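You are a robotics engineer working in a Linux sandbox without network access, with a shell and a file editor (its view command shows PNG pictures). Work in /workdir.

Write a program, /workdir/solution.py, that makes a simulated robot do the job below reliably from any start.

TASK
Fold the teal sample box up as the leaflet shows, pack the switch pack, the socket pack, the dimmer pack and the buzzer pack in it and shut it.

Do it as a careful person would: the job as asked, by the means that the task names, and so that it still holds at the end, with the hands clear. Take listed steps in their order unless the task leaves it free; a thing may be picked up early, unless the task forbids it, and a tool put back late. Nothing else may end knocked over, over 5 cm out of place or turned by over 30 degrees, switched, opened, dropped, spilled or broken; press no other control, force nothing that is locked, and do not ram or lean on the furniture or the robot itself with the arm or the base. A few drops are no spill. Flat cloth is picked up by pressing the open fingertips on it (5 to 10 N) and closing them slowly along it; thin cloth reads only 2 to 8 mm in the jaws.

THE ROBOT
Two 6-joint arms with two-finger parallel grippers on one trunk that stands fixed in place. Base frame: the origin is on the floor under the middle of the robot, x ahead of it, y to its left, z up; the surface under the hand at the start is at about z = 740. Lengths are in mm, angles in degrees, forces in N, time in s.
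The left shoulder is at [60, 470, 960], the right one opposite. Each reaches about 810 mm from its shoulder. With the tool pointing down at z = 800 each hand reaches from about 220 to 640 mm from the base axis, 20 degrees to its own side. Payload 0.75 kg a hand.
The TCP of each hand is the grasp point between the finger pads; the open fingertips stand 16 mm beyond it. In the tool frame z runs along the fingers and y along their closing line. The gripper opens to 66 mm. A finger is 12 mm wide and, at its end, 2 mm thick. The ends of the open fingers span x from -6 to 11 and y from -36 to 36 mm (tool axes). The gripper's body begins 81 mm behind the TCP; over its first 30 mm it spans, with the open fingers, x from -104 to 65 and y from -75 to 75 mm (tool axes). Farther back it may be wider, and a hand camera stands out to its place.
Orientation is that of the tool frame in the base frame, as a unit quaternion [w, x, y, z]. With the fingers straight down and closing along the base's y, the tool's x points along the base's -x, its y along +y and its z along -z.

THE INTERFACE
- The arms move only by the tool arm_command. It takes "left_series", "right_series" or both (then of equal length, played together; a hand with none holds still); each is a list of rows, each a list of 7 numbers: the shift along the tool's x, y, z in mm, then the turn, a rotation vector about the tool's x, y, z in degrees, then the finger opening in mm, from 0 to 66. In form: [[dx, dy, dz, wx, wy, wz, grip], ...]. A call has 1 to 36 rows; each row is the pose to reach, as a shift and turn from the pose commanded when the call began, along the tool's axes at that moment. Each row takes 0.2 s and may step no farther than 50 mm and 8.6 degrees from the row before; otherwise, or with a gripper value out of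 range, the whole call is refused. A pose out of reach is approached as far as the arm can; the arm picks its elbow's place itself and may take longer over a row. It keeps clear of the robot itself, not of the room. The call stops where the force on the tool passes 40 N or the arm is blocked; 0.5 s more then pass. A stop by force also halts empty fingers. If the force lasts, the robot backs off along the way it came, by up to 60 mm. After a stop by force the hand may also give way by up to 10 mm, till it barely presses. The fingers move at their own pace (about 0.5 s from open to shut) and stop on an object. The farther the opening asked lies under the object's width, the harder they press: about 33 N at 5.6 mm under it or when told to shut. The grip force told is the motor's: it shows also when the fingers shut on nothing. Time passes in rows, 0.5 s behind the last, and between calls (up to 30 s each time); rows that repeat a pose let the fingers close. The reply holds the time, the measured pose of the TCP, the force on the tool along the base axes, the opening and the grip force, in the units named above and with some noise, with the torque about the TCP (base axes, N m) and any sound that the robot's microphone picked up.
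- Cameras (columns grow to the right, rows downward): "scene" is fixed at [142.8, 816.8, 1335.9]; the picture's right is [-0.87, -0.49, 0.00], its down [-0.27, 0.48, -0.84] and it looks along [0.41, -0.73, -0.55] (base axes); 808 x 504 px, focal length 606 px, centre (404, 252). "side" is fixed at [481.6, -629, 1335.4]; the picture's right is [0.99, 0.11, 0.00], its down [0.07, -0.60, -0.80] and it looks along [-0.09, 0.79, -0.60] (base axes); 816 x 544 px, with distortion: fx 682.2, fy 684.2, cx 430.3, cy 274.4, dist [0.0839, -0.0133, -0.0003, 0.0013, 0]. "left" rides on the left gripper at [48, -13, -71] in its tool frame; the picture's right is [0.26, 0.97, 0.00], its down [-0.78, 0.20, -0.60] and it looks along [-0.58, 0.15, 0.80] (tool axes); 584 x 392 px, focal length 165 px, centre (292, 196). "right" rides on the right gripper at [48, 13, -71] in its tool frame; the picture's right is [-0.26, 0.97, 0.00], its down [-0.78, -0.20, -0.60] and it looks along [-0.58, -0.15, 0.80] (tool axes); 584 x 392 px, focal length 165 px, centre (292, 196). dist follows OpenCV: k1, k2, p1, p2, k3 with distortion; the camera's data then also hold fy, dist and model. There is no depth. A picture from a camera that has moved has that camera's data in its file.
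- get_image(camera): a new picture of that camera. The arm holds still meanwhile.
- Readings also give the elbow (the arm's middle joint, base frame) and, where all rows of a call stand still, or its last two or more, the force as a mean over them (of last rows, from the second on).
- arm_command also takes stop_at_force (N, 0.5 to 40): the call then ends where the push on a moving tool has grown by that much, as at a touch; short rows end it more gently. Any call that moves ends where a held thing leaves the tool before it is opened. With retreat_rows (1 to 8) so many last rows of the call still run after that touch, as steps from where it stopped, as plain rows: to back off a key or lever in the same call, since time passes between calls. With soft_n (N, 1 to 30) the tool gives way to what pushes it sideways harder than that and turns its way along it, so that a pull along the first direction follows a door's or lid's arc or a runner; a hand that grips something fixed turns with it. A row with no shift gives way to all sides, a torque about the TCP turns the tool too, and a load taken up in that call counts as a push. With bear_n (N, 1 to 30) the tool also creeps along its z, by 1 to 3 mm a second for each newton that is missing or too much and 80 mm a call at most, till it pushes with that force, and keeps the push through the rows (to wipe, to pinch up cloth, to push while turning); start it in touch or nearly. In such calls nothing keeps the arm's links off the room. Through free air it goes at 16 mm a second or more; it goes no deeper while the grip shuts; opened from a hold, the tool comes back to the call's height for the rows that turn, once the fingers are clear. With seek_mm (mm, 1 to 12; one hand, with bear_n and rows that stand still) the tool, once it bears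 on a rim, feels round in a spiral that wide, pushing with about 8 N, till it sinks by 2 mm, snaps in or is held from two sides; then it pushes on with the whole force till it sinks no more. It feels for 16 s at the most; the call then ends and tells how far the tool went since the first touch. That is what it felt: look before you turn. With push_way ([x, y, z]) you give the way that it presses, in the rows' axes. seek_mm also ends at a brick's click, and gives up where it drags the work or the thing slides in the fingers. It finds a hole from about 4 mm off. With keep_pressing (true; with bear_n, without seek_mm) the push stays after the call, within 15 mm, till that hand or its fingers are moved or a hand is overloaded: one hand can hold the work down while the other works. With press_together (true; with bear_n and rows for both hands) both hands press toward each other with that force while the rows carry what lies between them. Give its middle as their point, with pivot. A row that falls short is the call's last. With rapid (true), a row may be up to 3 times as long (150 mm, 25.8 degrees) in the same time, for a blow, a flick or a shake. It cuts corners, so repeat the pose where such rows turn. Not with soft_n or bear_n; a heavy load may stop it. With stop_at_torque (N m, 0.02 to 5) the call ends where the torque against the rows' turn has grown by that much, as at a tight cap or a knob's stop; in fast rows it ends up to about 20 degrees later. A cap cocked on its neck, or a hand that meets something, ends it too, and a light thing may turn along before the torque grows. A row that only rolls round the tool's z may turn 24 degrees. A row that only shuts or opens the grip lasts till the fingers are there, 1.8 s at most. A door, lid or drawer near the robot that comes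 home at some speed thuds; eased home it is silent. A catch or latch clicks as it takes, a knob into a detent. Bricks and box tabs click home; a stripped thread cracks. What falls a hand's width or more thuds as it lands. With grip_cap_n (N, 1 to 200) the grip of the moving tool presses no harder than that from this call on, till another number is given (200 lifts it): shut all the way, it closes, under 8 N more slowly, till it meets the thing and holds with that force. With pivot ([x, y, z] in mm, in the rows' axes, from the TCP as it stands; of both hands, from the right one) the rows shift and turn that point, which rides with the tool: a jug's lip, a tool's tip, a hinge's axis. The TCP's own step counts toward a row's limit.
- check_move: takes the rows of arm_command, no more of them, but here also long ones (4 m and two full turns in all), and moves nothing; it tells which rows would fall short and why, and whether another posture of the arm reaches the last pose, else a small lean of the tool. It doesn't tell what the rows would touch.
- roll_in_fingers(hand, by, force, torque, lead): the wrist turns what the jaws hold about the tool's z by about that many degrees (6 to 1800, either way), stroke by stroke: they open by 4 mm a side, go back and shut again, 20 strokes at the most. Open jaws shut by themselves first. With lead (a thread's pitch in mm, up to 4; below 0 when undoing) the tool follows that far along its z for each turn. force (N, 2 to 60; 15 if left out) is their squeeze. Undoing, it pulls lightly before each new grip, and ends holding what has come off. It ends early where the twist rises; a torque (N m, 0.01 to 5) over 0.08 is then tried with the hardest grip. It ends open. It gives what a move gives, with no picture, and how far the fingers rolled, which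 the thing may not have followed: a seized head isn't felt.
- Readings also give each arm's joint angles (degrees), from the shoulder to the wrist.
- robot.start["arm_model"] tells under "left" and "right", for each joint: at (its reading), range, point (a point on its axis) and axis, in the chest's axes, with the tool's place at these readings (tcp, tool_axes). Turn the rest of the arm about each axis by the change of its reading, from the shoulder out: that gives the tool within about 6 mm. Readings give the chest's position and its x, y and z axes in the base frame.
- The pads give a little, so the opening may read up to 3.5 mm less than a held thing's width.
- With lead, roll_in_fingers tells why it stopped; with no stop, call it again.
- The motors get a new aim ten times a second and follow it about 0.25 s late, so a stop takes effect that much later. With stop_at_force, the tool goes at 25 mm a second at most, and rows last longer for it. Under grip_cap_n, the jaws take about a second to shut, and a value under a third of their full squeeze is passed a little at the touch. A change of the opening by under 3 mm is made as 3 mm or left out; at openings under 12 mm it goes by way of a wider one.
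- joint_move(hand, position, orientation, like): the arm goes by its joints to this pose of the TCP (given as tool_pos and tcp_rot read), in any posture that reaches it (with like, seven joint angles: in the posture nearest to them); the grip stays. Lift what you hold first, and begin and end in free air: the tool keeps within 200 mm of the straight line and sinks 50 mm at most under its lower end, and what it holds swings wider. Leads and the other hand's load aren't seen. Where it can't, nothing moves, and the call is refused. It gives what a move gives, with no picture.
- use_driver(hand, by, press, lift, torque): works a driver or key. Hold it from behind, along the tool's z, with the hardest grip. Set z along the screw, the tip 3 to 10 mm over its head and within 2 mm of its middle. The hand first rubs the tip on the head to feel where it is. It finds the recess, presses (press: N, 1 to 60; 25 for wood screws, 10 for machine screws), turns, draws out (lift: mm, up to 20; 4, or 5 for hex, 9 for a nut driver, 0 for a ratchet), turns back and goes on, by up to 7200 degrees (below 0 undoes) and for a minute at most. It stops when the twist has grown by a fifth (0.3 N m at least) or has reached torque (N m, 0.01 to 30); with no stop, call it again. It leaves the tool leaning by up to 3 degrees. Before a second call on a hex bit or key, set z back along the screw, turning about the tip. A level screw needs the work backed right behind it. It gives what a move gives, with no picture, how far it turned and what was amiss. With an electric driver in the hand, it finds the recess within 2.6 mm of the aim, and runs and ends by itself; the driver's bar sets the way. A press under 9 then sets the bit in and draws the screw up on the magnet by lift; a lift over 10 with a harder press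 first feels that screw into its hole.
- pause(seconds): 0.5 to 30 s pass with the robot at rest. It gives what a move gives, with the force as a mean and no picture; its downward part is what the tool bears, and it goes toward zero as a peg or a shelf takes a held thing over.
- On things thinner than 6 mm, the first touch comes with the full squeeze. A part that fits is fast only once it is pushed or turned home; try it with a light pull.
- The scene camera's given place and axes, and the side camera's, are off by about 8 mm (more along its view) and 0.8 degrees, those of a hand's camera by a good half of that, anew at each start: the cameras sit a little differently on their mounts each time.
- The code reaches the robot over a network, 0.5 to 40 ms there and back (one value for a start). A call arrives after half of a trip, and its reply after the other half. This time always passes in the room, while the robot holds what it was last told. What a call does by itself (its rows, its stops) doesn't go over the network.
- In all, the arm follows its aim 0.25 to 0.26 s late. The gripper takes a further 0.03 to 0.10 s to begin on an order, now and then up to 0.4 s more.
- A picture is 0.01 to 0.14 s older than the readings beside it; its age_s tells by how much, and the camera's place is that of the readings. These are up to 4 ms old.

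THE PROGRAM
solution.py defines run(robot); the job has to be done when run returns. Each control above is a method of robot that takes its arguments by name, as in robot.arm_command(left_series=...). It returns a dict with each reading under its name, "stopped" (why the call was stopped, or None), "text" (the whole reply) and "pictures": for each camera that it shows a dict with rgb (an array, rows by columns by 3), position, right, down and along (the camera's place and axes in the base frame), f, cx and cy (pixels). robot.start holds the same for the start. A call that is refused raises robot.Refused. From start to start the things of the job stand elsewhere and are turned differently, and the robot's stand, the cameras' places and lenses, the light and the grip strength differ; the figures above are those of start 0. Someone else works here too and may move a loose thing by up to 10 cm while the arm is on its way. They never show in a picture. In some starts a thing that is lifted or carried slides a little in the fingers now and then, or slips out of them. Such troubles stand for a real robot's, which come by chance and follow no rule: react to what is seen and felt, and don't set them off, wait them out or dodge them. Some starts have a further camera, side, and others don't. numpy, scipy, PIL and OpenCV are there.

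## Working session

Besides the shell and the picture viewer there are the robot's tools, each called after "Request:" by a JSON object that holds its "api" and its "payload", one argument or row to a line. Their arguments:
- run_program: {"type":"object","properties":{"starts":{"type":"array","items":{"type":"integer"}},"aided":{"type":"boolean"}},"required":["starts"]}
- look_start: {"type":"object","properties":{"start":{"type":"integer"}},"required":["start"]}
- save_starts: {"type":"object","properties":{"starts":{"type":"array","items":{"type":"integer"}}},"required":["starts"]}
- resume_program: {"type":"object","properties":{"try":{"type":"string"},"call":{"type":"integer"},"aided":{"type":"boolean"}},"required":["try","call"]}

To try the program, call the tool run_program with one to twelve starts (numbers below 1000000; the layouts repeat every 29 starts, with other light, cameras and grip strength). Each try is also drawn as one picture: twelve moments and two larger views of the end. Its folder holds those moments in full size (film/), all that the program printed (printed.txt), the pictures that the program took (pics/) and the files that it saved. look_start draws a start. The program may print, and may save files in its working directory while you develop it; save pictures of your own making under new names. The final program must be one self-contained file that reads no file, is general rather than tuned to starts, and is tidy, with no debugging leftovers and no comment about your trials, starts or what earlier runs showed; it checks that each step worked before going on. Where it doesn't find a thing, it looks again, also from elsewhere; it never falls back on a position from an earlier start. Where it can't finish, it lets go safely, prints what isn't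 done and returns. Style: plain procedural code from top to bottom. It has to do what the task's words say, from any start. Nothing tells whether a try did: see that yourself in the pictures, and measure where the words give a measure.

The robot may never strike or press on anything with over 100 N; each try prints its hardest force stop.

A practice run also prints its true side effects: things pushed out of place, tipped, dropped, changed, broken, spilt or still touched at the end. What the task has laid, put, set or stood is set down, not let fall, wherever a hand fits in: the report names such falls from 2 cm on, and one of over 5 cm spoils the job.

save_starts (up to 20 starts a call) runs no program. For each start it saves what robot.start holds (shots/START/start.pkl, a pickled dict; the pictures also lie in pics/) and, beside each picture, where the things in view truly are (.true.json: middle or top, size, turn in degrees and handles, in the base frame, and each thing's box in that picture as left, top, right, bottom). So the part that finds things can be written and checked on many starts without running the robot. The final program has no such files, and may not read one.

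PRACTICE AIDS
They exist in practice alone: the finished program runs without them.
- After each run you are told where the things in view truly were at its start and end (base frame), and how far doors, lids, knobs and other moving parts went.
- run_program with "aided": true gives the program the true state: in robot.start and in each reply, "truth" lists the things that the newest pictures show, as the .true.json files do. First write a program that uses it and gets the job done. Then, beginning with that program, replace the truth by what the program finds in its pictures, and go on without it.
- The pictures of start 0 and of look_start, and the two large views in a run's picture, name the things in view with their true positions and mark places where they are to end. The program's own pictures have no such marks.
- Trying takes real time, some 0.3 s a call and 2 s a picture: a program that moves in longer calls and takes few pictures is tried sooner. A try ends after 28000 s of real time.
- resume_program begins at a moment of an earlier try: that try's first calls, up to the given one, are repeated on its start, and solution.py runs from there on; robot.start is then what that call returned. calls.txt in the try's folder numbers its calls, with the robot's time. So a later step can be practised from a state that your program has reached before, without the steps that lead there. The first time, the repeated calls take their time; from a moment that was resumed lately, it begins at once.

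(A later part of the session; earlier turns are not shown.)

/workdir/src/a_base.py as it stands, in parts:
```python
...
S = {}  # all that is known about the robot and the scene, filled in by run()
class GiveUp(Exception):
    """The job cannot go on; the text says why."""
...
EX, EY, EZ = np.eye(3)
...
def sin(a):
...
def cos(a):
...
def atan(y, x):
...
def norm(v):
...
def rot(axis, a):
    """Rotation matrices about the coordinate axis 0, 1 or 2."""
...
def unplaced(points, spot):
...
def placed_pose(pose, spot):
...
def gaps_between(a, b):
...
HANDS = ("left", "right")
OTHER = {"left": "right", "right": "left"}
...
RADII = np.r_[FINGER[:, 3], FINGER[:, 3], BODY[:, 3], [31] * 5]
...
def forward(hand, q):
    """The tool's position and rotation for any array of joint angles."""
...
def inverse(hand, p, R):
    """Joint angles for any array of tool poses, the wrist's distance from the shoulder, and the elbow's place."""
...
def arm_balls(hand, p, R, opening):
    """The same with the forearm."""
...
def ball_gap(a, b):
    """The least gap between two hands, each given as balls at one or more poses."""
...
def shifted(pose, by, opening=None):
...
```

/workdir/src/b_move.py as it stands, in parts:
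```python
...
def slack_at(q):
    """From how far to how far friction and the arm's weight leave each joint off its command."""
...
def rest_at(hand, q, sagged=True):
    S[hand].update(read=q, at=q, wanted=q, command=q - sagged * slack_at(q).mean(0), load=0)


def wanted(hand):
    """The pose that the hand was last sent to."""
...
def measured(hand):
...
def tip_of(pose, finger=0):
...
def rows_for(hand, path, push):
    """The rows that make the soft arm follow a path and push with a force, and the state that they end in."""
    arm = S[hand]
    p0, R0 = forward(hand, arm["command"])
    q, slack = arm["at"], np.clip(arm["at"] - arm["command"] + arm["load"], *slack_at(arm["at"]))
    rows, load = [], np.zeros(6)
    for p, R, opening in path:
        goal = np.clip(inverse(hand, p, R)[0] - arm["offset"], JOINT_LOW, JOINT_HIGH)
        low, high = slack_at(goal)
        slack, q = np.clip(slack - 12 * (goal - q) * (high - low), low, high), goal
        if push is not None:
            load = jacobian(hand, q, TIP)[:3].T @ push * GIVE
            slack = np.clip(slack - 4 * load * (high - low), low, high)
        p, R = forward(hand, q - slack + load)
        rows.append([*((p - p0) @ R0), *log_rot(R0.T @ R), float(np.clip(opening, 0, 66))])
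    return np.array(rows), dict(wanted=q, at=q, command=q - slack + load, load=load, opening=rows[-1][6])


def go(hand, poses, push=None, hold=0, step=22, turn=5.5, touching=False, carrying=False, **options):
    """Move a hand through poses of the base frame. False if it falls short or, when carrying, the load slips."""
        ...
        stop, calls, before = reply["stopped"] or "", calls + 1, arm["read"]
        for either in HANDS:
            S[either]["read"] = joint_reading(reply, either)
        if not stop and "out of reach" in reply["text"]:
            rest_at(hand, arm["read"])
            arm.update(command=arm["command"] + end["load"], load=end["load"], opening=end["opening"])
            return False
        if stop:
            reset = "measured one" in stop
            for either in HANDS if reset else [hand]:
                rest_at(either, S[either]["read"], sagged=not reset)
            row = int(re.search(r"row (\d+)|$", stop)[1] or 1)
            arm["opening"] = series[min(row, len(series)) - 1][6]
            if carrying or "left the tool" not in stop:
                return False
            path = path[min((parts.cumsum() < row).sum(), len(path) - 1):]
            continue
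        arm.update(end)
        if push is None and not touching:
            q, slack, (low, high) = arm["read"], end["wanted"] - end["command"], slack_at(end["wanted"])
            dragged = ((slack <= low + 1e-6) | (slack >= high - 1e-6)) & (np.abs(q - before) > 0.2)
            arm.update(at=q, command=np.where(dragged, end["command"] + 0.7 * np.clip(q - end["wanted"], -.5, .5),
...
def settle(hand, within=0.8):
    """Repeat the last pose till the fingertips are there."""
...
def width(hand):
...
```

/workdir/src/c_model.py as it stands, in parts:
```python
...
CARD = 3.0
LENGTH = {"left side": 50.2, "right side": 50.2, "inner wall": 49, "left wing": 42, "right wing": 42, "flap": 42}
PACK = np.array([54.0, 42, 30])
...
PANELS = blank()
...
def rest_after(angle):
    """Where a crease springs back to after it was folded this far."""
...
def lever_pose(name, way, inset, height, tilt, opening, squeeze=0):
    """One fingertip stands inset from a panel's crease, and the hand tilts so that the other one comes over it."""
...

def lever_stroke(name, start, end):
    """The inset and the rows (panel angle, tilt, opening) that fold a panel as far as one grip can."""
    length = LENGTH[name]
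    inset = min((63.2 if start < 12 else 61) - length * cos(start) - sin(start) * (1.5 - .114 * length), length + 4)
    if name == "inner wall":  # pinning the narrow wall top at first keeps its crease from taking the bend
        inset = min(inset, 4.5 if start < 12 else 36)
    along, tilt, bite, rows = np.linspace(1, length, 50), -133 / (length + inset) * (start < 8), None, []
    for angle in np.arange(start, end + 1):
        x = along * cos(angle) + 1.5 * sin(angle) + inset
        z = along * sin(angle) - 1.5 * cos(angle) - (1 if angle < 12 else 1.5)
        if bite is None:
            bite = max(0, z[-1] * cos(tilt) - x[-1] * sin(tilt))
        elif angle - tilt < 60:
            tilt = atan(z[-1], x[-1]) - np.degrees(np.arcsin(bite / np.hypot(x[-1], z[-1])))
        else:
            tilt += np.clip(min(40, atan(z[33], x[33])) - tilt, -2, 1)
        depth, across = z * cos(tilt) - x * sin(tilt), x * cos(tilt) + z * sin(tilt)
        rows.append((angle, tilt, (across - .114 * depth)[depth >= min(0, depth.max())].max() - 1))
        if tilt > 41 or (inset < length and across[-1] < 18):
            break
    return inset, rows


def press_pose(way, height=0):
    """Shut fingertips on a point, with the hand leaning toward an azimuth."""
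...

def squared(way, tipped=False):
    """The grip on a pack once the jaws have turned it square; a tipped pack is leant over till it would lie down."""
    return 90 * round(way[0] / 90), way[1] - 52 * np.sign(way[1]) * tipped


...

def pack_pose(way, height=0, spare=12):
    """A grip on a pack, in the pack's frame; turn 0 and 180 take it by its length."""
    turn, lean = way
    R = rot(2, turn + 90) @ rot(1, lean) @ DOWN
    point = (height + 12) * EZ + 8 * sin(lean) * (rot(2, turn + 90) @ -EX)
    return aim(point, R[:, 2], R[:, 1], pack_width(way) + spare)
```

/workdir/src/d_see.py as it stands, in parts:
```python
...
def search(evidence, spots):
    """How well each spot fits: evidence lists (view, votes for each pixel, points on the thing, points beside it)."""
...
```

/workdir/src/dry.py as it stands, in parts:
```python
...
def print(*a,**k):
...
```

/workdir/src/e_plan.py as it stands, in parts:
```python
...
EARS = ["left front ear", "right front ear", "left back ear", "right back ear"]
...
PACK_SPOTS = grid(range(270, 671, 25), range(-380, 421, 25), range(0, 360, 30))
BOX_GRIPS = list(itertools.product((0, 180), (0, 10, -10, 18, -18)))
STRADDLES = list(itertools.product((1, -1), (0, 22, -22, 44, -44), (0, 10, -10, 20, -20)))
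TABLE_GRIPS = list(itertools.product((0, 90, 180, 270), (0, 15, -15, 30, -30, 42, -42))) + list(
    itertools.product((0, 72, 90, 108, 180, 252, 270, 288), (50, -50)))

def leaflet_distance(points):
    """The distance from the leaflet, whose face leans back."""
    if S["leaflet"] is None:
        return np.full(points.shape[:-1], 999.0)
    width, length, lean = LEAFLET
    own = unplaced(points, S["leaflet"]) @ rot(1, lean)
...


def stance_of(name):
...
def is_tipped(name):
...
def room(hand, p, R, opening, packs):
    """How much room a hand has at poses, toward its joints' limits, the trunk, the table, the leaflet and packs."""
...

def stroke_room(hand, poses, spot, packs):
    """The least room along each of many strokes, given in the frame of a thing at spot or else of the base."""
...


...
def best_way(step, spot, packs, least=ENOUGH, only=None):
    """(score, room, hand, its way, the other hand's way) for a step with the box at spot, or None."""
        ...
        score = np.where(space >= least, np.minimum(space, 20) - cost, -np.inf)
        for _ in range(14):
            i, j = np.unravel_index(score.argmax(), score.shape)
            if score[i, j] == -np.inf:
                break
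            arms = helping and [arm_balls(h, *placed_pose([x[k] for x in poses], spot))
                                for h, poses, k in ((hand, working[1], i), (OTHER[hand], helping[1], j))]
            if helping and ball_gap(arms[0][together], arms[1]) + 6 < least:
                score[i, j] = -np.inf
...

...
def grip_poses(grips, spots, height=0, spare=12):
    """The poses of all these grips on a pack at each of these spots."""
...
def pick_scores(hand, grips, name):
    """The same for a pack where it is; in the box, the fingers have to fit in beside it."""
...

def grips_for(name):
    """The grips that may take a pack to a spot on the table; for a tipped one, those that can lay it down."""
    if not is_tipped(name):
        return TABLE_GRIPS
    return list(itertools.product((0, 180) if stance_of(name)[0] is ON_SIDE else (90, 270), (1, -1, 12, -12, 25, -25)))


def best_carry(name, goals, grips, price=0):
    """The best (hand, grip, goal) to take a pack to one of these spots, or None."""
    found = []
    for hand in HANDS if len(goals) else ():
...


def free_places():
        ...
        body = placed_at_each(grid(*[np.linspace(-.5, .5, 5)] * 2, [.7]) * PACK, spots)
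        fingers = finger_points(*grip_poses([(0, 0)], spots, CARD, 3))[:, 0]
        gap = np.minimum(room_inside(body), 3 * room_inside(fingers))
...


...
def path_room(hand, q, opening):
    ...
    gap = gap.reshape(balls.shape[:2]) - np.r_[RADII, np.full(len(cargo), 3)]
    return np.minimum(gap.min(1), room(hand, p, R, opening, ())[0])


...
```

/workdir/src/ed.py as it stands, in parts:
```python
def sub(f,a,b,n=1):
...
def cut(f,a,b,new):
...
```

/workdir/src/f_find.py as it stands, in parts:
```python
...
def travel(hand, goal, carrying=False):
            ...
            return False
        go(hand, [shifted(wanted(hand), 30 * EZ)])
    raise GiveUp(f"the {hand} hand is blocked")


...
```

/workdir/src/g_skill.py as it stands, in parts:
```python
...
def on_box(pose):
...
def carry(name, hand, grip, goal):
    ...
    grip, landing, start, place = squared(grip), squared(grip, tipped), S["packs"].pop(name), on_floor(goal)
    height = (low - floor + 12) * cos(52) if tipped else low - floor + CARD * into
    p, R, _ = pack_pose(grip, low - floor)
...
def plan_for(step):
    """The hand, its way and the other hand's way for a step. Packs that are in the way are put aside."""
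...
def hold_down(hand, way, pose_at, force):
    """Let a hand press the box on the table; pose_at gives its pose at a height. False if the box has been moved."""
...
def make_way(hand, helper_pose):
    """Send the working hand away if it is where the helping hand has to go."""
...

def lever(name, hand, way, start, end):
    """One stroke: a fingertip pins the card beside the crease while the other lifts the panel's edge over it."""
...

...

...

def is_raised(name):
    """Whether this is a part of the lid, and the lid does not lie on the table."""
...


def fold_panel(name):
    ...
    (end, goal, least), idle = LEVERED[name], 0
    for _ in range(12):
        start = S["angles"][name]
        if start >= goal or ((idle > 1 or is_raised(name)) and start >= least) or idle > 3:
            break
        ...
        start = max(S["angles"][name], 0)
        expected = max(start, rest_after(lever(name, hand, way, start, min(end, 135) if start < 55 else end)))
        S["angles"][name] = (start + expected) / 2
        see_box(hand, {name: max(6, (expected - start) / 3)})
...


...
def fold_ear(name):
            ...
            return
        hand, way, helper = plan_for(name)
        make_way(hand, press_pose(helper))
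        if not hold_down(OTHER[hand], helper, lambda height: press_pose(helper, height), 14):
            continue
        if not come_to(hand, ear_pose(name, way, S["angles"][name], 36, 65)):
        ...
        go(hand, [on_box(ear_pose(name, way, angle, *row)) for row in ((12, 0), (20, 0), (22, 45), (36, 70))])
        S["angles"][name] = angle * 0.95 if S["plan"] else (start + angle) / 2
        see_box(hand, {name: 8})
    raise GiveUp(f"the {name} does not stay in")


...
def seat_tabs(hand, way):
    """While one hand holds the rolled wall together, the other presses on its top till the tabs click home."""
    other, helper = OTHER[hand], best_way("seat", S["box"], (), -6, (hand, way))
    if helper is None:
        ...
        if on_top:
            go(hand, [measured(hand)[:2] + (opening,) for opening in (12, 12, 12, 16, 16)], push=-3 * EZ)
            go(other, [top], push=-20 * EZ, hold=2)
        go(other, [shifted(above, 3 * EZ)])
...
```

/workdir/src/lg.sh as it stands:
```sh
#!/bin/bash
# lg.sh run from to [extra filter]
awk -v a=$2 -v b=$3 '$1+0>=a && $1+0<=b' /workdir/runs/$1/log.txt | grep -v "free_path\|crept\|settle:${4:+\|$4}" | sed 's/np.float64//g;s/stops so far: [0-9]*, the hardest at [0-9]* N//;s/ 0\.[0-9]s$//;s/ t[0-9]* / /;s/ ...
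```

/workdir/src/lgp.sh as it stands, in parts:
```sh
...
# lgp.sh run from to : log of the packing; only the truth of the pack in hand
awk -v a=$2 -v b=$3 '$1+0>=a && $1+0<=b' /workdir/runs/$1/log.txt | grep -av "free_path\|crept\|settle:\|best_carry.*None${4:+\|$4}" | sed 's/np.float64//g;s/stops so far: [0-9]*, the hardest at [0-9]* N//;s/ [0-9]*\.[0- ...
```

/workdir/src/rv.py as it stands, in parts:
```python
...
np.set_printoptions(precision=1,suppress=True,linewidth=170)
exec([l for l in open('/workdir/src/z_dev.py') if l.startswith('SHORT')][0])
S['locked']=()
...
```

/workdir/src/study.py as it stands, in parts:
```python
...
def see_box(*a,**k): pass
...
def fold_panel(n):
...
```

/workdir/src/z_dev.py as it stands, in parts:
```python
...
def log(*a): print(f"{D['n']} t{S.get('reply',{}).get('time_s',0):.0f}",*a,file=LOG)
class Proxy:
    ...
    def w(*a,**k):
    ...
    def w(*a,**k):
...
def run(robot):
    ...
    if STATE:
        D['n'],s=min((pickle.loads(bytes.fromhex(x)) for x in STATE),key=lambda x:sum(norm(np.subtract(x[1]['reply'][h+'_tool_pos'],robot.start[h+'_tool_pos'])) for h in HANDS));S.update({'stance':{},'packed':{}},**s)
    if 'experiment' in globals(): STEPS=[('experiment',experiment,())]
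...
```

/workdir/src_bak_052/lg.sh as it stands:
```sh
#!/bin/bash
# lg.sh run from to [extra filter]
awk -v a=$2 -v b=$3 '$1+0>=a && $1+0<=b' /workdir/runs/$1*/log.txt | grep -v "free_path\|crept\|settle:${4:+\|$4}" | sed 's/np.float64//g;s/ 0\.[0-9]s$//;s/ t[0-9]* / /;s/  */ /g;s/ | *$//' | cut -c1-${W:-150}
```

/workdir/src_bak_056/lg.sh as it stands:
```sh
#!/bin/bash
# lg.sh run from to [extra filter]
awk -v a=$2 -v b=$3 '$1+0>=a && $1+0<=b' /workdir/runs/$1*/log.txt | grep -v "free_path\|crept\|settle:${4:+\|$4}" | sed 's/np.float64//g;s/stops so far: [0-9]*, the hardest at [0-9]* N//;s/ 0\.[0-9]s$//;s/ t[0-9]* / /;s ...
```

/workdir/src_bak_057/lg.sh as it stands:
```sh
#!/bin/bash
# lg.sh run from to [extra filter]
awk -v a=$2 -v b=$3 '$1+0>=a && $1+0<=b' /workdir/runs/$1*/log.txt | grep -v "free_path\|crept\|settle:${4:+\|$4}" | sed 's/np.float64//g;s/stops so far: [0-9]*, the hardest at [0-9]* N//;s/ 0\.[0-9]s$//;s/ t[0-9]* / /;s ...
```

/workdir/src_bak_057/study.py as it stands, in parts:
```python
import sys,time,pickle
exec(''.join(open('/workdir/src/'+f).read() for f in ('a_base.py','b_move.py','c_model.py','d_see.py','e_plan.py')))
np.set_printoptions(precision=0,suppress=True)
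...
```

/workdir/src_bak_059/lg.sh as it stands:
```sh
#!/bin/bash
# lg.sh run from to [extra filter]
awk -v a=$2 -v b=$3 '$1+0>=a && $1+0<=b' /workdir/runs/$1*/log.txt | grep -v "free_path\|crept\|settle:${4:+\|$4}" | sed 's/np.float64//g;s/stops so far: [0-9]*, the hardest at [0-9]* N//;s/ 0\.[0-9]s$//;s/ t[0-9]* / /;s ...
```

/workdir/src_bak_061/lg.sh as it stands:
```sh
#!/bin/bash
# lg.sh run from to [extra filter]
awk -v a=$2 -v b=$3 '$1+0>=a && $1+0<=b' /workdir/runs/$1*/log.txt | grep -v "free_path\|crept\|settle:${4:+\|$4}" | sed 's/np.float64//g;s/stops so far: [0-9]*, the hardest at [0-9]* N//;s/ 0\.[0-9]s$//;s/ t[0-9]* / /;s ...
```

```bash
cd /workdir/src; cat > /tmp/seat2.py <<'EOF'
import re,sys,glob
for d in sorted(sum((glob.glob(f'/workdir/runs/{r}*/log.txt') for r in sys.argv[1:]),[])):
    T={};on=False;out=''
    for l in open(d,errors='ignore'):
        if 'track' not in l:
            for k,v in re.findall(r' ([A-Z]{2,3})=(-?\d+)',l): T[k]=int(v)
        m=re.search(r'^(\d+) t\d+ (\w+):(\d+) (.) \+\[(.*?)\] -\[(.*?)\] e(\S+) w(\S+) F(\d+)',l)
        if not m: continue
        a=[float(x) for x in m.group(5).split()];b=[float(x) for x in m.group(6).split()]
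        st=f"{T.get('WT')}/{T.get('IW')}"+('*' if 'click' in l else '')
        if m.group(2)=='seat_tabs' and not on: on=True;h=m.group(4);out=f"{d.split('/')[-2][:3]}_{d.split('/')[-2][9:]:2} {m.group(1)} hold x{a[0]:.0f} y{max(a[1],b[1]):.0f} z{a[2]:.0f} w{m.group(8)} {st}";y=None
        elif on and m.group(2)=='press_top':
            if y is None: y=a[1];out+=f" |top x{a[0]:.0f} y{y:.0f}"
            out+=' '+st
        elif on and m.group(2)=='seat_tabs' and m.group(4)==h: out+=f" |open y{max(a[1],b[1]):.0f} z{a[2]:.0f} {st}";y='o'
        elif on and y=='o' and m.group(2)=='seat_tabs': out+=' '+st
        elif on and m.group(2) in('roll_front','hands_clear'): print(out);on=False
EOF
python3 /tmp/seat2.py 056 057 058 059 062
```

```text
056_16 351 hold x-46 y-63 z27 w8.3 58/121 |open y-62 z22 71/103 63/106 63/106
056_16 385 hold x-44 y-61 z30 w8.3 60/120
056_19 386 hold x-42 y-63 z28 w8.2 58/121
056_6  402 hold x-22 y-62 z29 w8.5 56/122
056_9  411 hold x-43 y-62 z28 w8.2 58/121 |open y-61 z17 86/94* 86/94 86/94
057_0  424 hold x-43 y-67 z15 w8.2 58/121 |open y-65 z14 55/116 55/116 55/116
057_0  458 hold x-43 y-61 z28 w8.2 60/120
057_2  416 hold x-45 y-69 z21 w8.4 59/120 |open y-67 z18 71/104 61/109 61/109
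057_2  452 hold x-43 y-60 z27 w8.2 59/120
057_4  371 hold x43 y-68 z12 w8.6 56/123 |open y-65 z8 56/122 54/122 54/122
057_4  415 hold x46 y-66 z21 w8.3 57/122 |open y-64 z16 69/106 60/110 60/110
057_4  454 hold x41 y-59 z26 w8.3 59/121 |open y-58 z24 69/106 61/108 61/108
057_4  490 hold x43 y-60 z27 w8.3 58/122 |open y-58 z20 82/99* 81/99 81/99
057_5  373 hold x-44 y-67 z13 w8.4 59/120 |open y-68 z7 70/107 60/113 60/113
057_5  407 hold x-44 y-59 z30 w8.1 59/121
059_13 406 hold x-46 y-68 z6 w8.7 58/121 |top x60 y-70 59/120 60/119 60/119 76/104 |open y-68 z3 86/94* 89/91 88/91 88/91
059_17 441 hold x-50 y-61 z10 w8.4 60/120 |top x61 y-64 60/119 60/119 75/106 80/100* |open y-60 z1 82/98 89/91 89/91 89/91
059_25 412 hold x-41 y-63 z30 w8.4 57/122 |top x61 y-67 60/120 60/119 60/119 61/119 |open y-61 z27 70/103 70/103 58/109 58/109
059_25 451 hold x-39 y-62 z30 w8.1 59/120 |top x61 y-65 61/119 62/117 66/114 77/103 |open y-61 z17 83/97* 84/96 84/94 84/94
059_3  392 hold x-45 y-67 z18 w8.5 58/121 |top x60 y-71 60/119 60/119 60/119 66/114 |open y-65 z16 54/116 72/99 64/107 64/107
059_3  428 hold x-43 y-62 z32 w8.1 60/120 |top x60 y-65 61/119 63/117 80/100* 80/100 |open y-58 z20 86/94 88/92 88/92 88/92
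059_7  364 hold x-48 y-64 z18 w8.4 59/120 |top x60 y-67 60/119 60/119 60/119 63/117 |open y-64 z9 70/106 70/106 63/108 63/108
059_7  403 hold x-45 y-60 z26 w8.1 59/120 |top x60 y-61 60/119 61/119 69/111 82/99* |open y-60 z16 91/90 91/89 91/89 91/89
059_8  431 hold x-49 y-63 z12 w8.1 59/121 |top x59 y-63 60/120 60/120 62/118 80/100* |open y-60 z4 89/91 89/91 89/91 89/91
062_1  406 hold x44 y-71 z15 w8.3 58/121 |top x-60 y-73 60/120 60/120 60/120 61/118 |open y-69 z11 82/98* 84/97 84/96 84/96
062_10 420 hold x-24 y-63 z22 w8.3 59/120 |top x59 y-65 61/119 61/119 64/116 87/94* |open y-62 z4 90/91 90/91 90/91 90/91
062_11 423 hold x22 y-62 z20 w8.3 59/120 |top x-58 y-64 60/120 60/119 60/119 60/119 |open y-59 z15 68/108 68/108 62/108 62/108
062_12 397 hold x-44 y-65 z23 w8.4 58/121 |top x60 y-66 60/120 61/119 61/119 77/103 |open y-65 z11 88/92* 90/91 88/91 88/91
062_14 351 hold x-1 y-63 z24 w8.3 59/120 |top x60 y-65 60/119 60/119 62/117 74/106 |open y-62 z14 89/92* 89/92 89/92 89/92
062_15 389 hold x-43 y-64 z25 w8.0 59/121 |top x60 y-66 60/120 61/120 61/118 72/108 |open y-66 z15 85/95* 87/94 86/94 86/94
062_18 391 hold x-44 y-63 z26 w8.4 59/120 |top x60 y-65 60/119 62/118 64/115 81/100* |open y-64 z18 85/96 88/92 88/92 88/92
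062_20 351 hold x-43 y-67 z25 w8.2 59/121 |top x59 y-69 60/119 60/119 61/119 85/95* |open y-70 z10 87/94 87/94 87/94 87/94
062_21 411 hold x-49 y-64 z13 w8.4 58/121 |top x60 y-65 60/120 61/119 61/119 64/116 |open y-61 z9 70/109 70/109 62/109 62/109
062_21 449 hold x-44 y-60 z29 w8.2 60/120 |top x61 y-62 61/119 61/119 63/117 68/112 |open y-58 z26 87/94* 89/92 88/92 88/92
062_26 357 hold x-42 y-65 z29 w8.3 58/121 |top x60 y-67 60/120 61/119 61/119 67/113 |open y-64 z22 85/96* 87/94 86/94 86/94
062_27 436 hold x-48 y-68 z18 w8.3 59/120 |top x61 y-71 60/119 60/119 62/117 64/115 |open y-67 z11 71/105 71/105 62/110 62/110
062_27 472 hold x-44 y-60 z27 w8.2 60/119 |top x61 y-62 62/118 74/106 81/100* 81/100 |open y-60 z9 86/94 89/92 89/91 89/91
```

```bash
cd /workdir/src; python3 /tmp/jumps.py $(ls ../runs | grep 062) | cut -c1-170 | head -50; grep -ac "left the tool" ../runs/062*/log.txt | tr '\n' ' ' | sed 's#../runs/062_start##g;s#/log.txt##g'; echo; grep -ah "STOP stopped" ../runs/062*/log.txt | grep -av "left the tool" | awk '{print $3}' | sort | uniq -c | sort -rn
```

```text
062_start1 
062_start10 363:lift_front:box[-11, 43, 0]
062_start10 363:lift_front:box[-11, 43, 0]
062_start11 449:travel:box[-1, 21, -68]
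062_start11 449:travel:box[-1, 21, -68]
062_start12 
062_start12 
062_start14 206:fold_ear:box[-16, 0, 17]
062_start14 206:fold_ear:box[-16, 0, 17]
062_start15 
062_start15 
062_start18 
062_start18 
062_start20 580:travel:dim[-77, 8, 0]
062_start21 
062_start24 76:travel:box[19, -5, 1] 81:pinch:box[-22, 7, 0]
062_start26 70:lever:box[23, -2, 1]
062_start27 244:fold_ear:box[-18, -2, 5]
1:0 10:0 11:0 12:0 14:0 15:0 18:0 20:0 21:0 24:0 26:0 27:0 
      9 lever:1864
      5 lever:1875
      5 lever:1871
      1 pinch:1657
      1 lift_front:1959
      1 lift_front:1956
      1 lever:1878
      1 fold_ear:1937
      1 fold_ear:1932
```

```bash
cd /workdir/src; for d in ../runs/062*; do grep -a -B1 "STOP stopped" $d/log.txt | grep -a -A0 "STOP stopped" | sed "s#^#${d##*start} #;s/ t[0-9]* / /;s/stopped in//;s/(left hand): the force on the tool passed its limit at//;s/(th.*//" | cut -c1-120; done; W=130 bash lg.sh 062_start10 355 368; W=130 bash lg.sh 062_start26 62 74;  W=130 bash lg.sh 062_start14 200 210
```

```text
1 49 lever:1864 l +[131 1 1] -[65 1 2] e0.0 w66.0 F2 | 365 172 y-19 z1 t0 STOP  row 1  40 N 
10 81 lever:1875 l +[-45 4 4] -[-71 4 27] e0.0 w35.0 F7 | LS=122 LF=-1 LB=-1 STOP  row 2  40 N 
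10 --
10 105 lever:1864 l +[-33 2 3] -[-98 2 3] e0.0 w65.5 F4 | 449 202 y2 z1 t0 STOP  row 1  40 N 
10 --
10 360 lift_front:1956 r +[-8 -97 40] -[5 -143 4] e0.0 w59.6 F11 |  STOP  row 2 (right hand): the force on the tool pass
11 72 lever:1864 l +[-55 0 4] -[-119 0 4] e0.0 w64.0 F3 | 397 186 y-44 z1 t0 STOP  row 1  40 N 
11 --
11 148 lever:1871 l +[68 4 9] -[127 5 9] e0.0 w58.9 F20 | 406 176 y-42 z1 t0 RS=7 STOP  row 3  40 N 
11 --
11 201 lever:1864 l +[29 -1 4] -[95 -1 3] e0.0 w65.9 F4 | 398 182 y-43 z1 t0 STOP  row 1  40 N 
12 371 lift_front:1959 r +[-49 -69 75] -[-38 -115 38] e0.0 w59.8 F9 | 366 171 y15 z1 t0 FW=38 WT=6 IW=46 STOP  row 5 (ri
14 60 lever:1875 l +[-63 1 4] -[-77 1 15] e0.0 w17.4 F9 | LS=127 LF=-1 LB=-1 STOP  row 1  42 N 
14 --
14 74 lever:1871 l +[-40 1 4] -[-61 1 22] e0.0 w28.2 F11 | LS=140 LF=-12 LB=-12 STOP  row 17  40 N (t
14 --
14 109 lever:1871 l +[-33 1 4] -[-61 1 25] e0.0 w35.4 F22 | LS=136 LF=-4 LB=-4 STOP  row 15  40 N (t
15 60 lever:1864 l +[-60 27 3] -[-126 27 2] e0.0 w66.1 F12 | 429 32 y33 z1 t0 STOP  row 1  40 N 
20 61 lever:1871 l +[-68 27 3] -[-79 27 12] e0.0 w14.3 F6 | LS=125 STOP  row 24  40 N (t
20 --
20 88 lever:1864 l +[-33 27 2] -[-98 27 3] e0.0 w65.6 F11 | 510 173 y14 z1 t0 STOP  row 1  40 N 
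20 --
20 124 lever:1864 l +[135 2 -1] -[69 2 2] e0.0 w66.0 F2 | 382 160 y14 z1 t0 STOP  row 1  40 N 
21 498 lever:1875 l +[-58 197 5] -[-102 197 45] e0.0 w59.1 F9 | LW=28 STOP  row 2  40 N 
24 58 lever:1864 l +[-128 45 4] -[-62 45 3] e0.0 w65.6 F3 |  STOP  row 1  40 N 
24 --
24 60 lever:1871 l +[-81 45 17] -[-67 45 5] e0.0 w17.9 F18 | 465 140 y-16 z1 t0 LS=118 STOP  row 22  40 N (t
24 --
24 74 lever:1878 l +[-89 45 45] -[-42 45 5] e0.0 w60.9 F23 | 474 136 y-16 z1 t0 LS=92 STOP  row 1  47 N 
26 57 lever:1875 l +[-79 46 15] -[-68 46 5] e0.0 w15.3 F5 | LS=122 STOP  row 2  40 N 
26 --
26 77 pinch:1657 l +[-102 1 48] -[-64 1 49] e0.0 w38.2 F3 | 546 183 y1 z1 t0 STOP  row 3  48 N 
27 108 lever:1864 l +[96 1 4] -[30 1 4] e0.0 w65.8 F5 | 366 164 y18 z1 t0 STOP  row 1  40 N 
27 --
27 262 fold_ear:1932 r +[-67 -30 25] -[-63 -32 25] e0.0 w4.8 F14 | 369 159 y22 z7 t3 LS=83 LF=148 FW=2 WT=1 BW=-14 LID=1
27 263 fold_ear:1937 r +[-66 -31 25] -[-63 -32 25] e0.0 w3.5 F15 | 371 159 y22 z5 t1 LS=82 FW=1 BW=-8 LID=6 STOP  row 4 
27 --
27 557 lever:1875 l +[-28 198 4] -[-68 197 13] e0.0 w41.0 F3 | 393 152 y-1 z40 t34 LW=146 STOP  row 2  54 N 
355 track right d[0.3 -0.2 -0.4] at 394.2 121.5 14.4 n93 s0.86 WT=-0/6 IW=49/44
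356 lift_front:1954 r +[-14 -121 42] -[-1 -166 6] e1.8 w59.8 F12
360 lift_front:1956 r +[-8 -97 40] -[5 -143 4] e0.0 w59.6 F11 | STOP stopped in row 2 (right hand): the force on the tool passed i
361 lift_front:1957 r +[-10 -85 47] -[3 -131 10] e7.1 w60.3 F9 | FW=4 IW=46 
362 lift_front:1958 r +[-10 -75 73] -[3 -120 36] e10.2 w60.5 F11 | 395 122 y14 z2 t0 FW=28 WT=8 IW=47 
363 lift_front:1959 r +[-9 -29 98] -[4 -74 61] e21.2 w60.0 F20 | 384 165 y12 z2 t0 WT=9 IW=56 
364 lift_front:1960 r +[-12 -88 135] -[1 -133 99] e8.7 w59.8 F9 | 382 169 y12 z2 t0 FW=15 WT=6 IW=44 
365 track right d[-3.7 3.8 -2.5] at 390.5 125.4 11.9 n39 s0.57 FW=65/15~2.8 WT=0/6 IW=51/44
365 track right d[-3.7 3.8 -2.5] at 390.5 125.4 11.9 n39 s0.57 FW=65/15~2.8 WT=0/6 IW=51/44
365 track right d[-2.0 10.7 -2.2] at 392.2 132.3 12.1 n71 s0.52 RS=86/82 FW=122/15~2.0 WT=-0/6 IW=49/44
365 track right d[-13.7 48.2 -2.6] at 380.6 169.8 11.8 n86 s0.73 FW=25/15~0.7 WT=0/6 IW=51/44
365 track right d[-14.1 47.7 -2.5] at 380.1 169.2 11.9 n88 s0.73 FW=25/15~0.7 WT=0/6 IW=50/44
365 track right None
365 better_spot ([], [array([350., 140., 15.])]) 1.2s
366 let_up:1419 l +[30 -31 85] -[30 -31 85] e8.2 w0.0 F17
367 travel:1398 r +[-177 -448 237] -[-191 -513 235] e3.8 w65.8 F14
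64 lever:1860 l +[-108 45 40] -[-42 45 40] e2.4 w66.0 F6
65 lever:1862 l +[-103 44 8] -[-37 44 8] e1.3 w66.0 F13
68 lever:1864 l +[-106 45 4] -[-40 46 3] e3.0 w65.8 F20 | 519 187 y-4 z1 t0 
69 lever:1865 l +[-97 46 3] -[-42 46 4] e2.3 w55.6 F17 | 518 187 y-4 z1 t0 LS=72 
70 lever:1871 l +[-54 45 34] -[-32 45 18] e29.0 w27.0 F12 | 541 185 y0 z2 t0 LS=116 
71 lever:1875 l +[-92 46 16] -[-34 46 4] e4.0 w59.5 F21 | 546 184 y1 z1 t0 LS=70 
72 lever:1878 l +[-104 45 90] -[-39 45 90] e1.0 w65.8 F8 | 546 184 y1 z2 t0 
73 track left d[26.1 -3.3 5.2] at 539.8 180.0 1.1 n103 s0.92 LS=69/70~0.8
73 better_spot ([], [array([440., 220., -15.])]) 8.2s
74 travel:1398 l +[-107 -1 83] -[-65 -1 83] e1.7 w42.1 F17
200 fold_ear:1939 l +[-42 -48 96] -[-43 -84 96] e1.9 w35.9 F8 | LS=79 LF=81 
201 track left d[-13.3 -1.1 4.1] at 469.4 216.6 6.7 n89 s0.54 LF=81/81~0.4
201 track left d[-10.9 -0.4 4.3] at 471.8 217.3 6.9 n147 s0.82 LF=81/81~0.4
201 plan_for left front ear ('left', (-1, 22), ((0, -158, 3.0), 240, 38, 270))
202 fold_ear:1929 l +[-48 -55 73] -[-54 -91 73] e1.4 w35.9 F7
203 pinch:1657 l +[-48 -55 27] -[-54 -90 27] e0.8 w35.9 F6
204 pinch:1659 l +[-51 -71 26] -[-51 -73 26] e0.9 w2.0 F2
206 fold_ear:1932 l +[-81 -38 33] -[-76 -39 33] e15.7 w5.2 F8 | 451 218 y13 z19 t10 LS=83 RS=85 LF=146 RF=-5 FW=4 WT=3 IW=3 BW=-1 
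207 fold_ear:1937 l +[-55 -72 23] -[-55 -74 23] e13.9 w2.0 F17 | 453 219 y12 z2 t0 LS=84 RS=81 LF=82 FW=0 WT=-0 IW=0 BW=-0 
208 fold_ear:1939 l +[-41 -49 97] -[-42 -86 97] e1.1 w36.4 F9 | LS=79 
209 track left d[-14.5 0.6 4.4] at 457.3 217.9 11.3 n141 s0.88 LF=82/82~0.4 RF=-0/-4
209 STEP 3 turn the right front ear in
209 plan_for right front ear ('left', (-1, 12), ((0, -158, 3.0), 240, 38, 270))
210 travel:1398 l +[67 -109 90] -[103 -109 90] e2.4 w36.4 F27
```

```bash
cd /workdir/src; cat > /tmp/e.py <<'EOF'
from ed import *
# lever
sub('c_model.py','''def lever_stroke(name, start, end):
    """The inset and the rows (panel angle, tilt, opening) that fold a panel as far as one grip can."""''','''def lever_stroke(name, start, end, short=0):
    """The inset and the rows (panel angle, tilt, opening) that fold a panel as far as one grip can."""''')
sub('c_model.py','''        inset = min(inset, 4.5 if start < 12 else 36)
''','''        inset = min(inset, 4.5 if start < 12 else 36)
    inset -= short
''')
cut('g_skill.py','def lever(name, hand, way, start, end):','def is_raised','''def lever(name, hand, way, start, end, tighter):
    """One stroke: a fingertip pins the card beside the crease while the other lifts the panel's edge over it."""
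    inset, rows = lever_stroke(name, start, end)
    out, slid = rot(2, S["box"][2]) @ PANELS[name][2], 0
    hard = rows[-1][0] > 95 or (name == "inner wall" and start >= 12)

    def pose(height, tilt, opening, squeeze=0, back=0):
        return on_box(lever_pose(name, way, inset - slid + back, height, tilt, opening, squeeze))

    _, tilt, gap = rows[0]
    edge, span = LENGTH[name] * sin(start), min(66, gap + 5) if start < 12 else 66
    spare = min(60 - LENGTH[name] * cos(start) - 1.5 * sin(start) - inset, 0)
    go(hand, [pose(edge + 14, tilt, span, back=spare * (start > 20))], grip_cap_n=14 if hard else 8, step=35)
    if start > 20:
        settle(hand, 1.5)
        go(hand, [pose(edge - 8, tilt, span, back=spare)])
    for _ in range(3):
        slid = 0
        go(hand, [pose(7, tilt, span)], hold=1)
        settle(hand)
        go(hand, [pose(5, tilt, span, back=0.5)], push=-4 * EZ)
        go(hand, [pose(4, tilt, span, back=0.5)], push=-10 * EZ)
        slid = np.clip((tip_of(measured(hand), way[0]) - tip_of(pose(4, tilt, span), way[0])) @ out, 0, inset / 3)
        rows = lever_stroke(name, start, end, slid + tighter)[1]
        gap = rows[0][2]
        go(hand, [pose(4, tilt, gap, 5)], push=-10 * EZ - 2 * out, hold=2)
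        if start >= 8 or -4 < width(hand) - gap < 2.5 + tighter:
            break
        go(hand, [pose(8, tilt, width(hand))])
        tilt += 0.7 * np.sign(width(hand) - gap)
    rows = rows[:0:-4][::-1]
    go(hand, [pose(4, *row[1:], 4) for row in rows], push=-(16 if hard else 14) * EZ - 3 * out)
    reached = atan(measured(hand)[1][:, 2] @ out, -measured(hand)[1][2, 2]), width(hand)
    rows = [row for row in rows if row[1] < reached[0] + 4 and row[2] > reached[1] - 8] or rows[:1]
    back = [row for row in rows[::-2] if row[0] > 0.55 * rows[-1][0] + 3] or rows[-1:]
    angle, tilt, gap = back[-1]
    wide = min(66, gap + 10)
    leave = [pose(8, tilt, gap, -2), pose(9, tilt, wide), pose(9 + 10 * cos(tilt), tilt, wide, back=10 * sin(tilt)),
             pose(LENGTH[name] * sin(angle) + 12, 0, 66), pose(145 if name == "flap" else 90, 0, 66)]
    clear = go(hand, [pose(4, *row[1:]) for row in back], push=-8 * EZ) and go(hand, leave)
    for _ in range(3):
        clear = clear or (go(hand, [shifted(measured(hand), 7 * EZ)]) and go(hand, leave[1:]))
    return rows[-1][0]


''')
sub('g_skill.py','''    for _ in range(12):
        start = S["angles"][name]
        if start >= goal or ((idle > 1 or is_raised(name)) and start >= least) or idle > 3:''','''    for _ in range(14):
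        start = S["angles"][name]
        if start >= goal or ((idle > 1 or is_raised(name)) and start >= least) or idle > 5:''')
sub('g_skill.py','''        expected = max(start, rest_after(lever(name, hand, way, start, min(end, 135) if start < 55 else end)))
''','''        reached = lever(name, hand, way, start, min(end, 135) if start < 55 else end, 2 * (idle % 3) * (start < 8))
        expected = max(start, rest_after(reached))
''')
# ears
sub('g_skill.py','''            return
        hand, way, helper = plan_for(name)
        make_way(hand, press_pose(helper))
        if not hold_down(OTHER[hand], helper, lambda height: press_pose(helper, height), 14):''','''            return
        if S["angles"][side] < 70 and all(S["angles"][ear] < 20 for ear in EARS if PANELS[ear][0] == side):
            fold_panel(side)
        hand, way, helper = plan_for(name)
        make_way(hand, press_pose(helper))
        if not hold_down(OTHER[hand], helper, lambda height: press_pose(helper, height), 14):''')
sub('g_skill.py','''        S["angles"][name] = angle * 0.95 if S["plan"] else (start + angle) / 2
        see_box(hand, {name: 8})
''','''        S["angles"][name] = angle * 0.95 if S["plan"] else (start + angle) / 2
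        see_box(hand, {name: 8}, [{}] + [{side: guess} for guess in (62, 80) if angle == start])
''')
# a stop lets both hands go slack
sub('b_move.py','''command=q - sagged * slack_at(q).mean(0), load=0)''','''command=q - sagged * slack_at(q).mean(0), load=0, push=None)''')
sub('b_move.py','''dict(wanted=q, at=q, command=q - slack + load, load=load, opening=rows[-1][6])''','''dict(wanted=q, at=q, command=q - slack + load, load=load, push=push, opening=rows[-1][6])''')
sub('b_move.py','''            reset = "measured one" in stop
''','''            reset, other, pressing = "measured one" in stop, wanted(OTHER[hand]), S[OTHER[hand]]["push"]
''')
sub('b_move.py','''            if carrying or "left the tool" not in stop:''','''            if reset and pressing is not None:
                go(OTHER[hand], [other], push=pressing)
            if carrying or "left the tool" not in stop:''')
# the robot's own guard against its arms meeting
sub('e_plan.py','''def stroke_room(hand, poses, spot, packs):''','''def balls_as_read(hand, p, R, opening):
    """The balls of an arm where the robot reads it to be: these are what it keeps apart by itself."""
    return arm_balls(hand, *forward(hand, inverse(hand, p, R)[0] - S[hand]["offset"]), opening)


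def stroke_room(hand, poses, spot, packs):''')
sub('e_plan.py','''            arms = helping and [arm_balls(h, *placed_pose([x[k] for x in poses], spot))
                                for h, poses, k in ((hand, working[1], i), (OTHER[hand], helping[1], j))]
            if helping and ball_gap(arms[0][together], arms[1]) + 6 < least:''','''            arms = helping and [(h, *placed_pose([x[k] for x in poses], spot))
                                for h, poses, k in ((hand, working[1], i), (OTHER[hand], helping[1], j))]
            if helping and any(ball_gap(balls(*arms[0])[together], balls(*arms[1])) + 6 < least
                               for balls in (arm_balls, balls_as_read)):''')
sub('e_plan.py','''    return np.minimum(gap.min(1), room(hand, p, R, opening, ())[0])
''','''    other = balls_as_read(OTHER[hand], *wanted(OTHER[hand]))
    guard = (gaps_between(balls_as_read(hand, p, R, opening).reshape(-1, 3), other) - RADII).min(1).reshape(len(q), -1)
    return np.min([gap.min(1), (guard - RADII).min(1) + 6, room(hand, p, R, opening, ())[0]], 0)
''')
sub('f_find.py','''        go(hand, [shifted(wanted(hand), 30 * EZ)])
    raise GiveUp(f"the {hand} hand is blocked")
''','''        back_off(hand)
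    raise GiveUp(f"the {hand} hand is blocked")


def back_off(hand):
    """Take a hand up a little, and in the same row away from the other arm if that is close."""
    mine, other = (balls_as_read(either, *wanted(either)) for either in (hand, OTHER[hand]))
    gaps = gaps_between(mine, other) - RADII[:, None] - RADII
    i, j = np.unravel_index(gaps.argmin(), gaps.shape)
    away = (mine[i] - other[j]) * [1, 1, 0]
    go(hand, [shifted(wanted(hand), 28 * EZ + 32 * (gaps[i, j] < 10) * away / max(norm(away), 1))], step=46)
''')
# seat
sub('g_skill.py','''best_way("seat", S["box"], (), -6, (hand, way))''','''best_way("seat", S["box"], (), -3, (hand, way))''')
sub('g_skill.py','''            go(hand, [measured(hand)[:2] + (opening,) for opening in (12, 12, 12, 16, 16)], push=-3 * EZ)
''','''            held = measured(hand)[:2]
            for force in (10, 6):
                go(hand, [held + (0,)], hold=3, touching=True, grip_cap_n=force)
            go(hand, [held + (opening,) for opening in (12, 12, 12, 16, 16)], touching=True)
''')
# grips carry their width
cut('c_model.py','def squared(way, tipped=False):','def pack_pose','''def pack_grips(turns, leans, size=PACK):
    """The grips (turn, lean, width) on a pack that stands with this size."""
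    return [(turn, lean, size[round(turn / 90) % 2]) for turn in turns for lean in leans]


def squared(way, tipped=False):
    """The grip on a pack once the jaws have turned it square; a tipped pack is leant over till it would lie down."""
    return 90 * round(way[0] / 90), way[1] - 52 * np.sign(way[1]) * (tipped and way[2] > PACK[2]), way[2]


def pack_width(way):
    return way[2] + abs(way[0] - squared(way)[0]) * 0.6


''')
sub('c_model.py','    turn, lean = way\n    R = rot(2, turn + 90)','    turn, lean, _ = way\n    R = rot(2, turn + 90)')
sub('e_plan.py','list(itertools.product((0, 180), (0, 10, -10, 18, -18)))','pack_grips((0, 180), (0, 10, -10, 18, -18))')
cut('e_plan.py','TABLE_GRIPS = ','\n\n\ndef leaflet_distance','''TABLE_GRIPS = (pack_grips((0, 90, 180, 270), (0, 15, -15, 30, -30, 42, -42))
               + pack_grips((0, 72, 90, 108, 180, 252, 270, 288), (50, -50)))''')
cut('e_plan.py','def grips_for(name):','def best_carry','''def grips_for(name):
    """The grips that may take a pack to a spot on the table; for a tipped one those that lay it down, if any fits."""
    if not is_tipped(name):
        return TABLE_GRIPS
    grips = pack_grips((0, 90, 180, 270), (1, -1, 12, -12, 25, -25), stance_of(name)[0])
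    laying = [grip for grip in grips if grip[2] > PACK[2]]
    return laying if any(pick_scores(hand, laying, name).max() > 0 for hand in HANDS) else grips


''')
sub('e_plan.py','grip_poses([(0, 0)], spots, CARD, 3)','grip_poses(BOX_GRIPS[:1], spots, CARD, 3)')
sub('g_skill.py','''cos(52) if tipped else low''','''cos(52) if landing != grip else low''')
EOF
cat ed.py; PYTHONPATH=. python3 /tmp/e.py && python3 mk.py 13 && cat study.py | head -40; grep -n "def pack_width\|pack_width(" *.py | cut -c1-140
```

```text
def sub(f,a,b,n=1):
    s=open(f).read();assert a in s,(f,a);open(f,'w').write(s.replace(a,b) if n==0 else s.replace(a,b,n))
def cut(f,a,b,new):
    s=open(f).read();i=s.index(a);j=s.index(b,i) if b else len(s);open(f,'w').write(s[:i]+new+s[j:])
# planner over layouts, following the real flow with the moves stubbed
import sys,time,pickle,glob
exec(''.join(open(f).read()+'\n\n' for f in sorted(glob.glob('/workdir/src/[a-h]_*.py'))))
np.set_printoptions(precision=0,suppress=True)
Ls=pickle.load(open('/workdir/tmp/layouts.pkl','rb'))
out=[]
def rest(h): pass
def let_up(): S['holding']=None
def see_box(*a,**k): pass
def at_rest(h): return True
def carry(name,hand,grip,goal):
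    S['packs'][name]=np.array(goal);out.append(f'{name[:2]}{hand[0].upper()}'+(str(on_floor(goal)[:2]).replace(' ','') if is_inside(goal) else str(goal[:2])));return True
def slide_box(struck,legs):
    for name in struck: put_aside(name, placed_at_each(card_points(S["angles"])[::2], np.concatenate(legs)[::2]).reshape(-1, 3))
    S['box']=legs[-1][-1];out.append(f"->{S['box']}L{len(legs)}")
def do(st,**after):
    h,w,hp=plan_for(st);r=best_way(st,S['box'],S['packs'],-9);r=r[1] if r else -99
    out.append(st.replace('left ','l').replace('right ','r')[:2]+f'{h[0].upper()}{r:.0f}' if r<7 or st in('roll','lid') else '.');S['angles'].update(after)
def fold_panel(n):
    if is_raised(n): tip_tray('tip down',(42,))
    do(n,**{n:60 if n=='flap' else 88})
def fold_ear(n): do(n,**{n:88})
def tip_tray(st,a): do(st,**{'floor':min(a[-1],35),'back wall':35});out.append('T')
def press_tabs_home(): do('press')
if __name__=='__main__':
  for s in map(int,sys.argv[1:] or range(29)):
    b,P,L,E=Ls[s];S.update(box=b,packs=dict(P),leaflet=L,edge=E,angles=dict(FLAT),rooms={},holding=None,shunned=set(),plan=None,stance={},packed={});t=time.time();out.clear()
    along=unplaced([[*thing[:2], TABLE] for thing in [b,*P.values()]],E)[:,1];S["table's span"]=along.min()-45,along.max()+200
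    try:
        fold_sides()
        for n in EARS: fold_ear(n)
        do('inner wall');do('roll',**ROLLED);fold_back_wall();fold_lid_parts()
        for n in PACK_COLOURS: pack_in(n)
        do('lid')
    except GiveUp as e: out.append('!!!'+str(e))
    out[:]=[o for o in out[max(i for i,o in enumerate(out) if o=='T')+1:]] if 'T' in out else out;print(s,*out,round(time.time()-t),flush=True)
c_model.py:240:def pack_width(way):
c_model.py:249:    return aim(point, R[:, 2], R[:, 1], pack_width(way) + spare)
g_skill.py:54:    return abs(width(hand) - pack_width(squared(grip))) < 5
```

```bash
cd /workdir/src; python3 - <<'EOF'
from ed import *
sub('z_dev.py',"S.update({'stance':{},'packed':{}},**s)","S.update({'stance':{},'packed':{}},**s);[S[h].setdefault('push',None) for h in HANDS]")
sub('study.py',"    along=unplaced(","    rng=np.random.default_rng(s);[S[h].update(offset=rng.normal(size=6)*[1,.5,.7,2.5,1.2,2]) for h in HANDS]\n    along=unplaced(")
sub('study.py',"out[:]=[o for o in out[max(i for i,o in enumerate(out) if o=='T')+1:]] if 'T' in out else out;print(s,*out,","print(s,*[o for o in out if o[:2] not in('sw','so','di','bu','.','T')],")
EOF
grep -n '^S = ' -A8 a_base.py; (python3 study.py $(seq 0 2 28) > /tmp/st0.txt 2>&1 &  python3 study.py $(seq 1 2 28) > /tmp/st1.txt 2>&1; wait); cat /tmp/st0.txt /tmp/st1.txt | sort -n | sed 's/\. */ /g;s/  */ /g' | cut -c1-170
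```

```text
17:S = {}  # all that is known about the robot and the scene, filled in by run()
18-
19-
20-class GiveUp(Exception):
21-    """The job cannot go on; the text says why."""
22-
23-
24-# ---------------------------------------------------------------- geometry
25-
 ~^^^
 ~^^^
 rng=np random default_rng(s);[S[h] update(offset=rng normal(size=6)*[1, 5, 7,2 5,1 2,2]) for h in HANDS]
 rng=np random default_rng(s);[S[h] update(offset=rng normal(size=6)*[1, 5, 7,2 5,1 2,2]) for h in HANDS]
 File "/workdir/src/study py", line 28, in <module>
 File "/workdir/src/study py", line 28, in <module>
KeyError: 'left'
KeyError: 'left'
Traceback (most recent call last):
Traceback (most recent call last):
```

```bash
cd /workdir/src; sed -i 's/\[S\[h\].update(offset=rng.normal(size=6)\*\[1,.5,.7,2.5,1.2,2\]) for h in HANDS\]/S.update({h:dict(offset=rng.normal(size=6)*[1,.5,.7,2.5,1.2,2]) for h in HANDS})/' study.py; (timeout 570 python3 study.py $(seq 0 2 28) > /tmp/st0.txt 2>&1 &  timeout 570 python3 study.py $(seq 1 2 28) > /tmp/st1.txt 2>&1; wait); cat /tmp/st0.txt /tmp/st1.txt | sort -n | sed 's/\. */ /g;s/  */ /g' | cut -c1-170
```

```text
0 ->[380 60 -15 ]L1 roR18 liL28 6
1 ->[380 160 15 ]L1 roR14 ->[395 140 0 ]L1 liL39 14
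2 ->[335 140 15 ]L1 roR10 ->[395 140 0 ]L1 liL39 7
3 ->[350 0 0 ]L1 roR21 ->[365 -20 -15 ]L1 ->[395 -20 15 ]L1 liL14 6
4 ->[380 80 -30 ]L1 roR18 ->[365 40 -15 ]L1 liL28 8
5 ->[335 140 15 ]L1 roR20 ->[395 140 0 ]L1 liL39 10
6 lsL4 ->[350 140 15 ]L1 roR15 ->[395 140 0 ]L1 liL39 6
7 ->[380 160 15 ]L1 roR14 ->[395 140 0 ]L1 liL39 12
8 ->[365 160 15 ]L1 roR7 ->[395 140 0 ]L1 liL39 15
9 ->[ 365 160 -345 ]L1 lfR3 inL5 roR14 ->[ 395 140 -360 ]L1 liL39 15
10 ->[350 140 15 ]L1 roR22 ->[395 140 0 ]L1 liL39 7
11 ->[350 140 0 ]L1 roR14 ->[395 140 0 ]L1 liL39 12
12 ->[380 160 15 ]L1 roR14 ->[395 140 -0 ]L1 liL39 11
13 ->[380 100 30 ]L1 ->[335 140 15 ]L1 roR20 ->[365 100 15 ]L1 ->[470 -40 30 ]L1 ->[425 20 15 ]L1 liL25 8
14 lfL3 ->[380 160 15 ]L1 roR14 ->[395 140 -0 ]L1 liL39 14
15 ->[365 160 15 ]L1 roR18 ->[395 140 0 ]L1 liL39 14
16 ->[335 140 15 ]L1 roR7 ->[395 140 0 ]L1 liL39 8
17 ->[395 60 -30 ]L1 roR22 ->[395 60 -15 ]L1 liL30 4
18 ->[365 160 45 ]L2 roR15 ->[395 140 0 ]L1 liL39 6
19 ->[380 160 15 ]L1 lfL7 roR14 ->[395 140 0 ]L1 liL39 13
20 ->[380 160 15 ]L1 lfL7 roR14 ->[395 140 0 ]L1 liL39 15
21 ->[350 140 15 ]L1 roR8 ->[395 140 0 ]L1 liL39 7
22 ->[365 80 -30 ]L1 roR14 ->[365 40 -15 ]L1 liL28 12
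23 ->[395 40 -15 ]L1 roR3 liL32 3
24 ->[365 140 0 ]L1 roR10 ->[395 140 0 ]L1 liL39 13
25 ->[350 0 0 ]L1 roR21 ->[350 0 -15 ]L1 ->[365 -20 0 ]L1 liL21 6
26 ->[380 160 15 ]L1 lfL7 roR14 ->[395 140 -0 ]L1 liL39 16
27 ->[380 160 15 ]L1 lfL7 roR14 ->[395 140 0 ]L1 liL39 14
28 ->[380 120 15 ]L1 ->[350 160 15 ]L1 roR22 ->[335 40 -15 ]L1 ->[335 40 0 ]L1 liL32 8
```

```bash
cd /workdir/src; python3 mk.py 13; rm -rf ../src_bak_063; cp -r ../src ../src_bak_063
```

```text
(no output)
```

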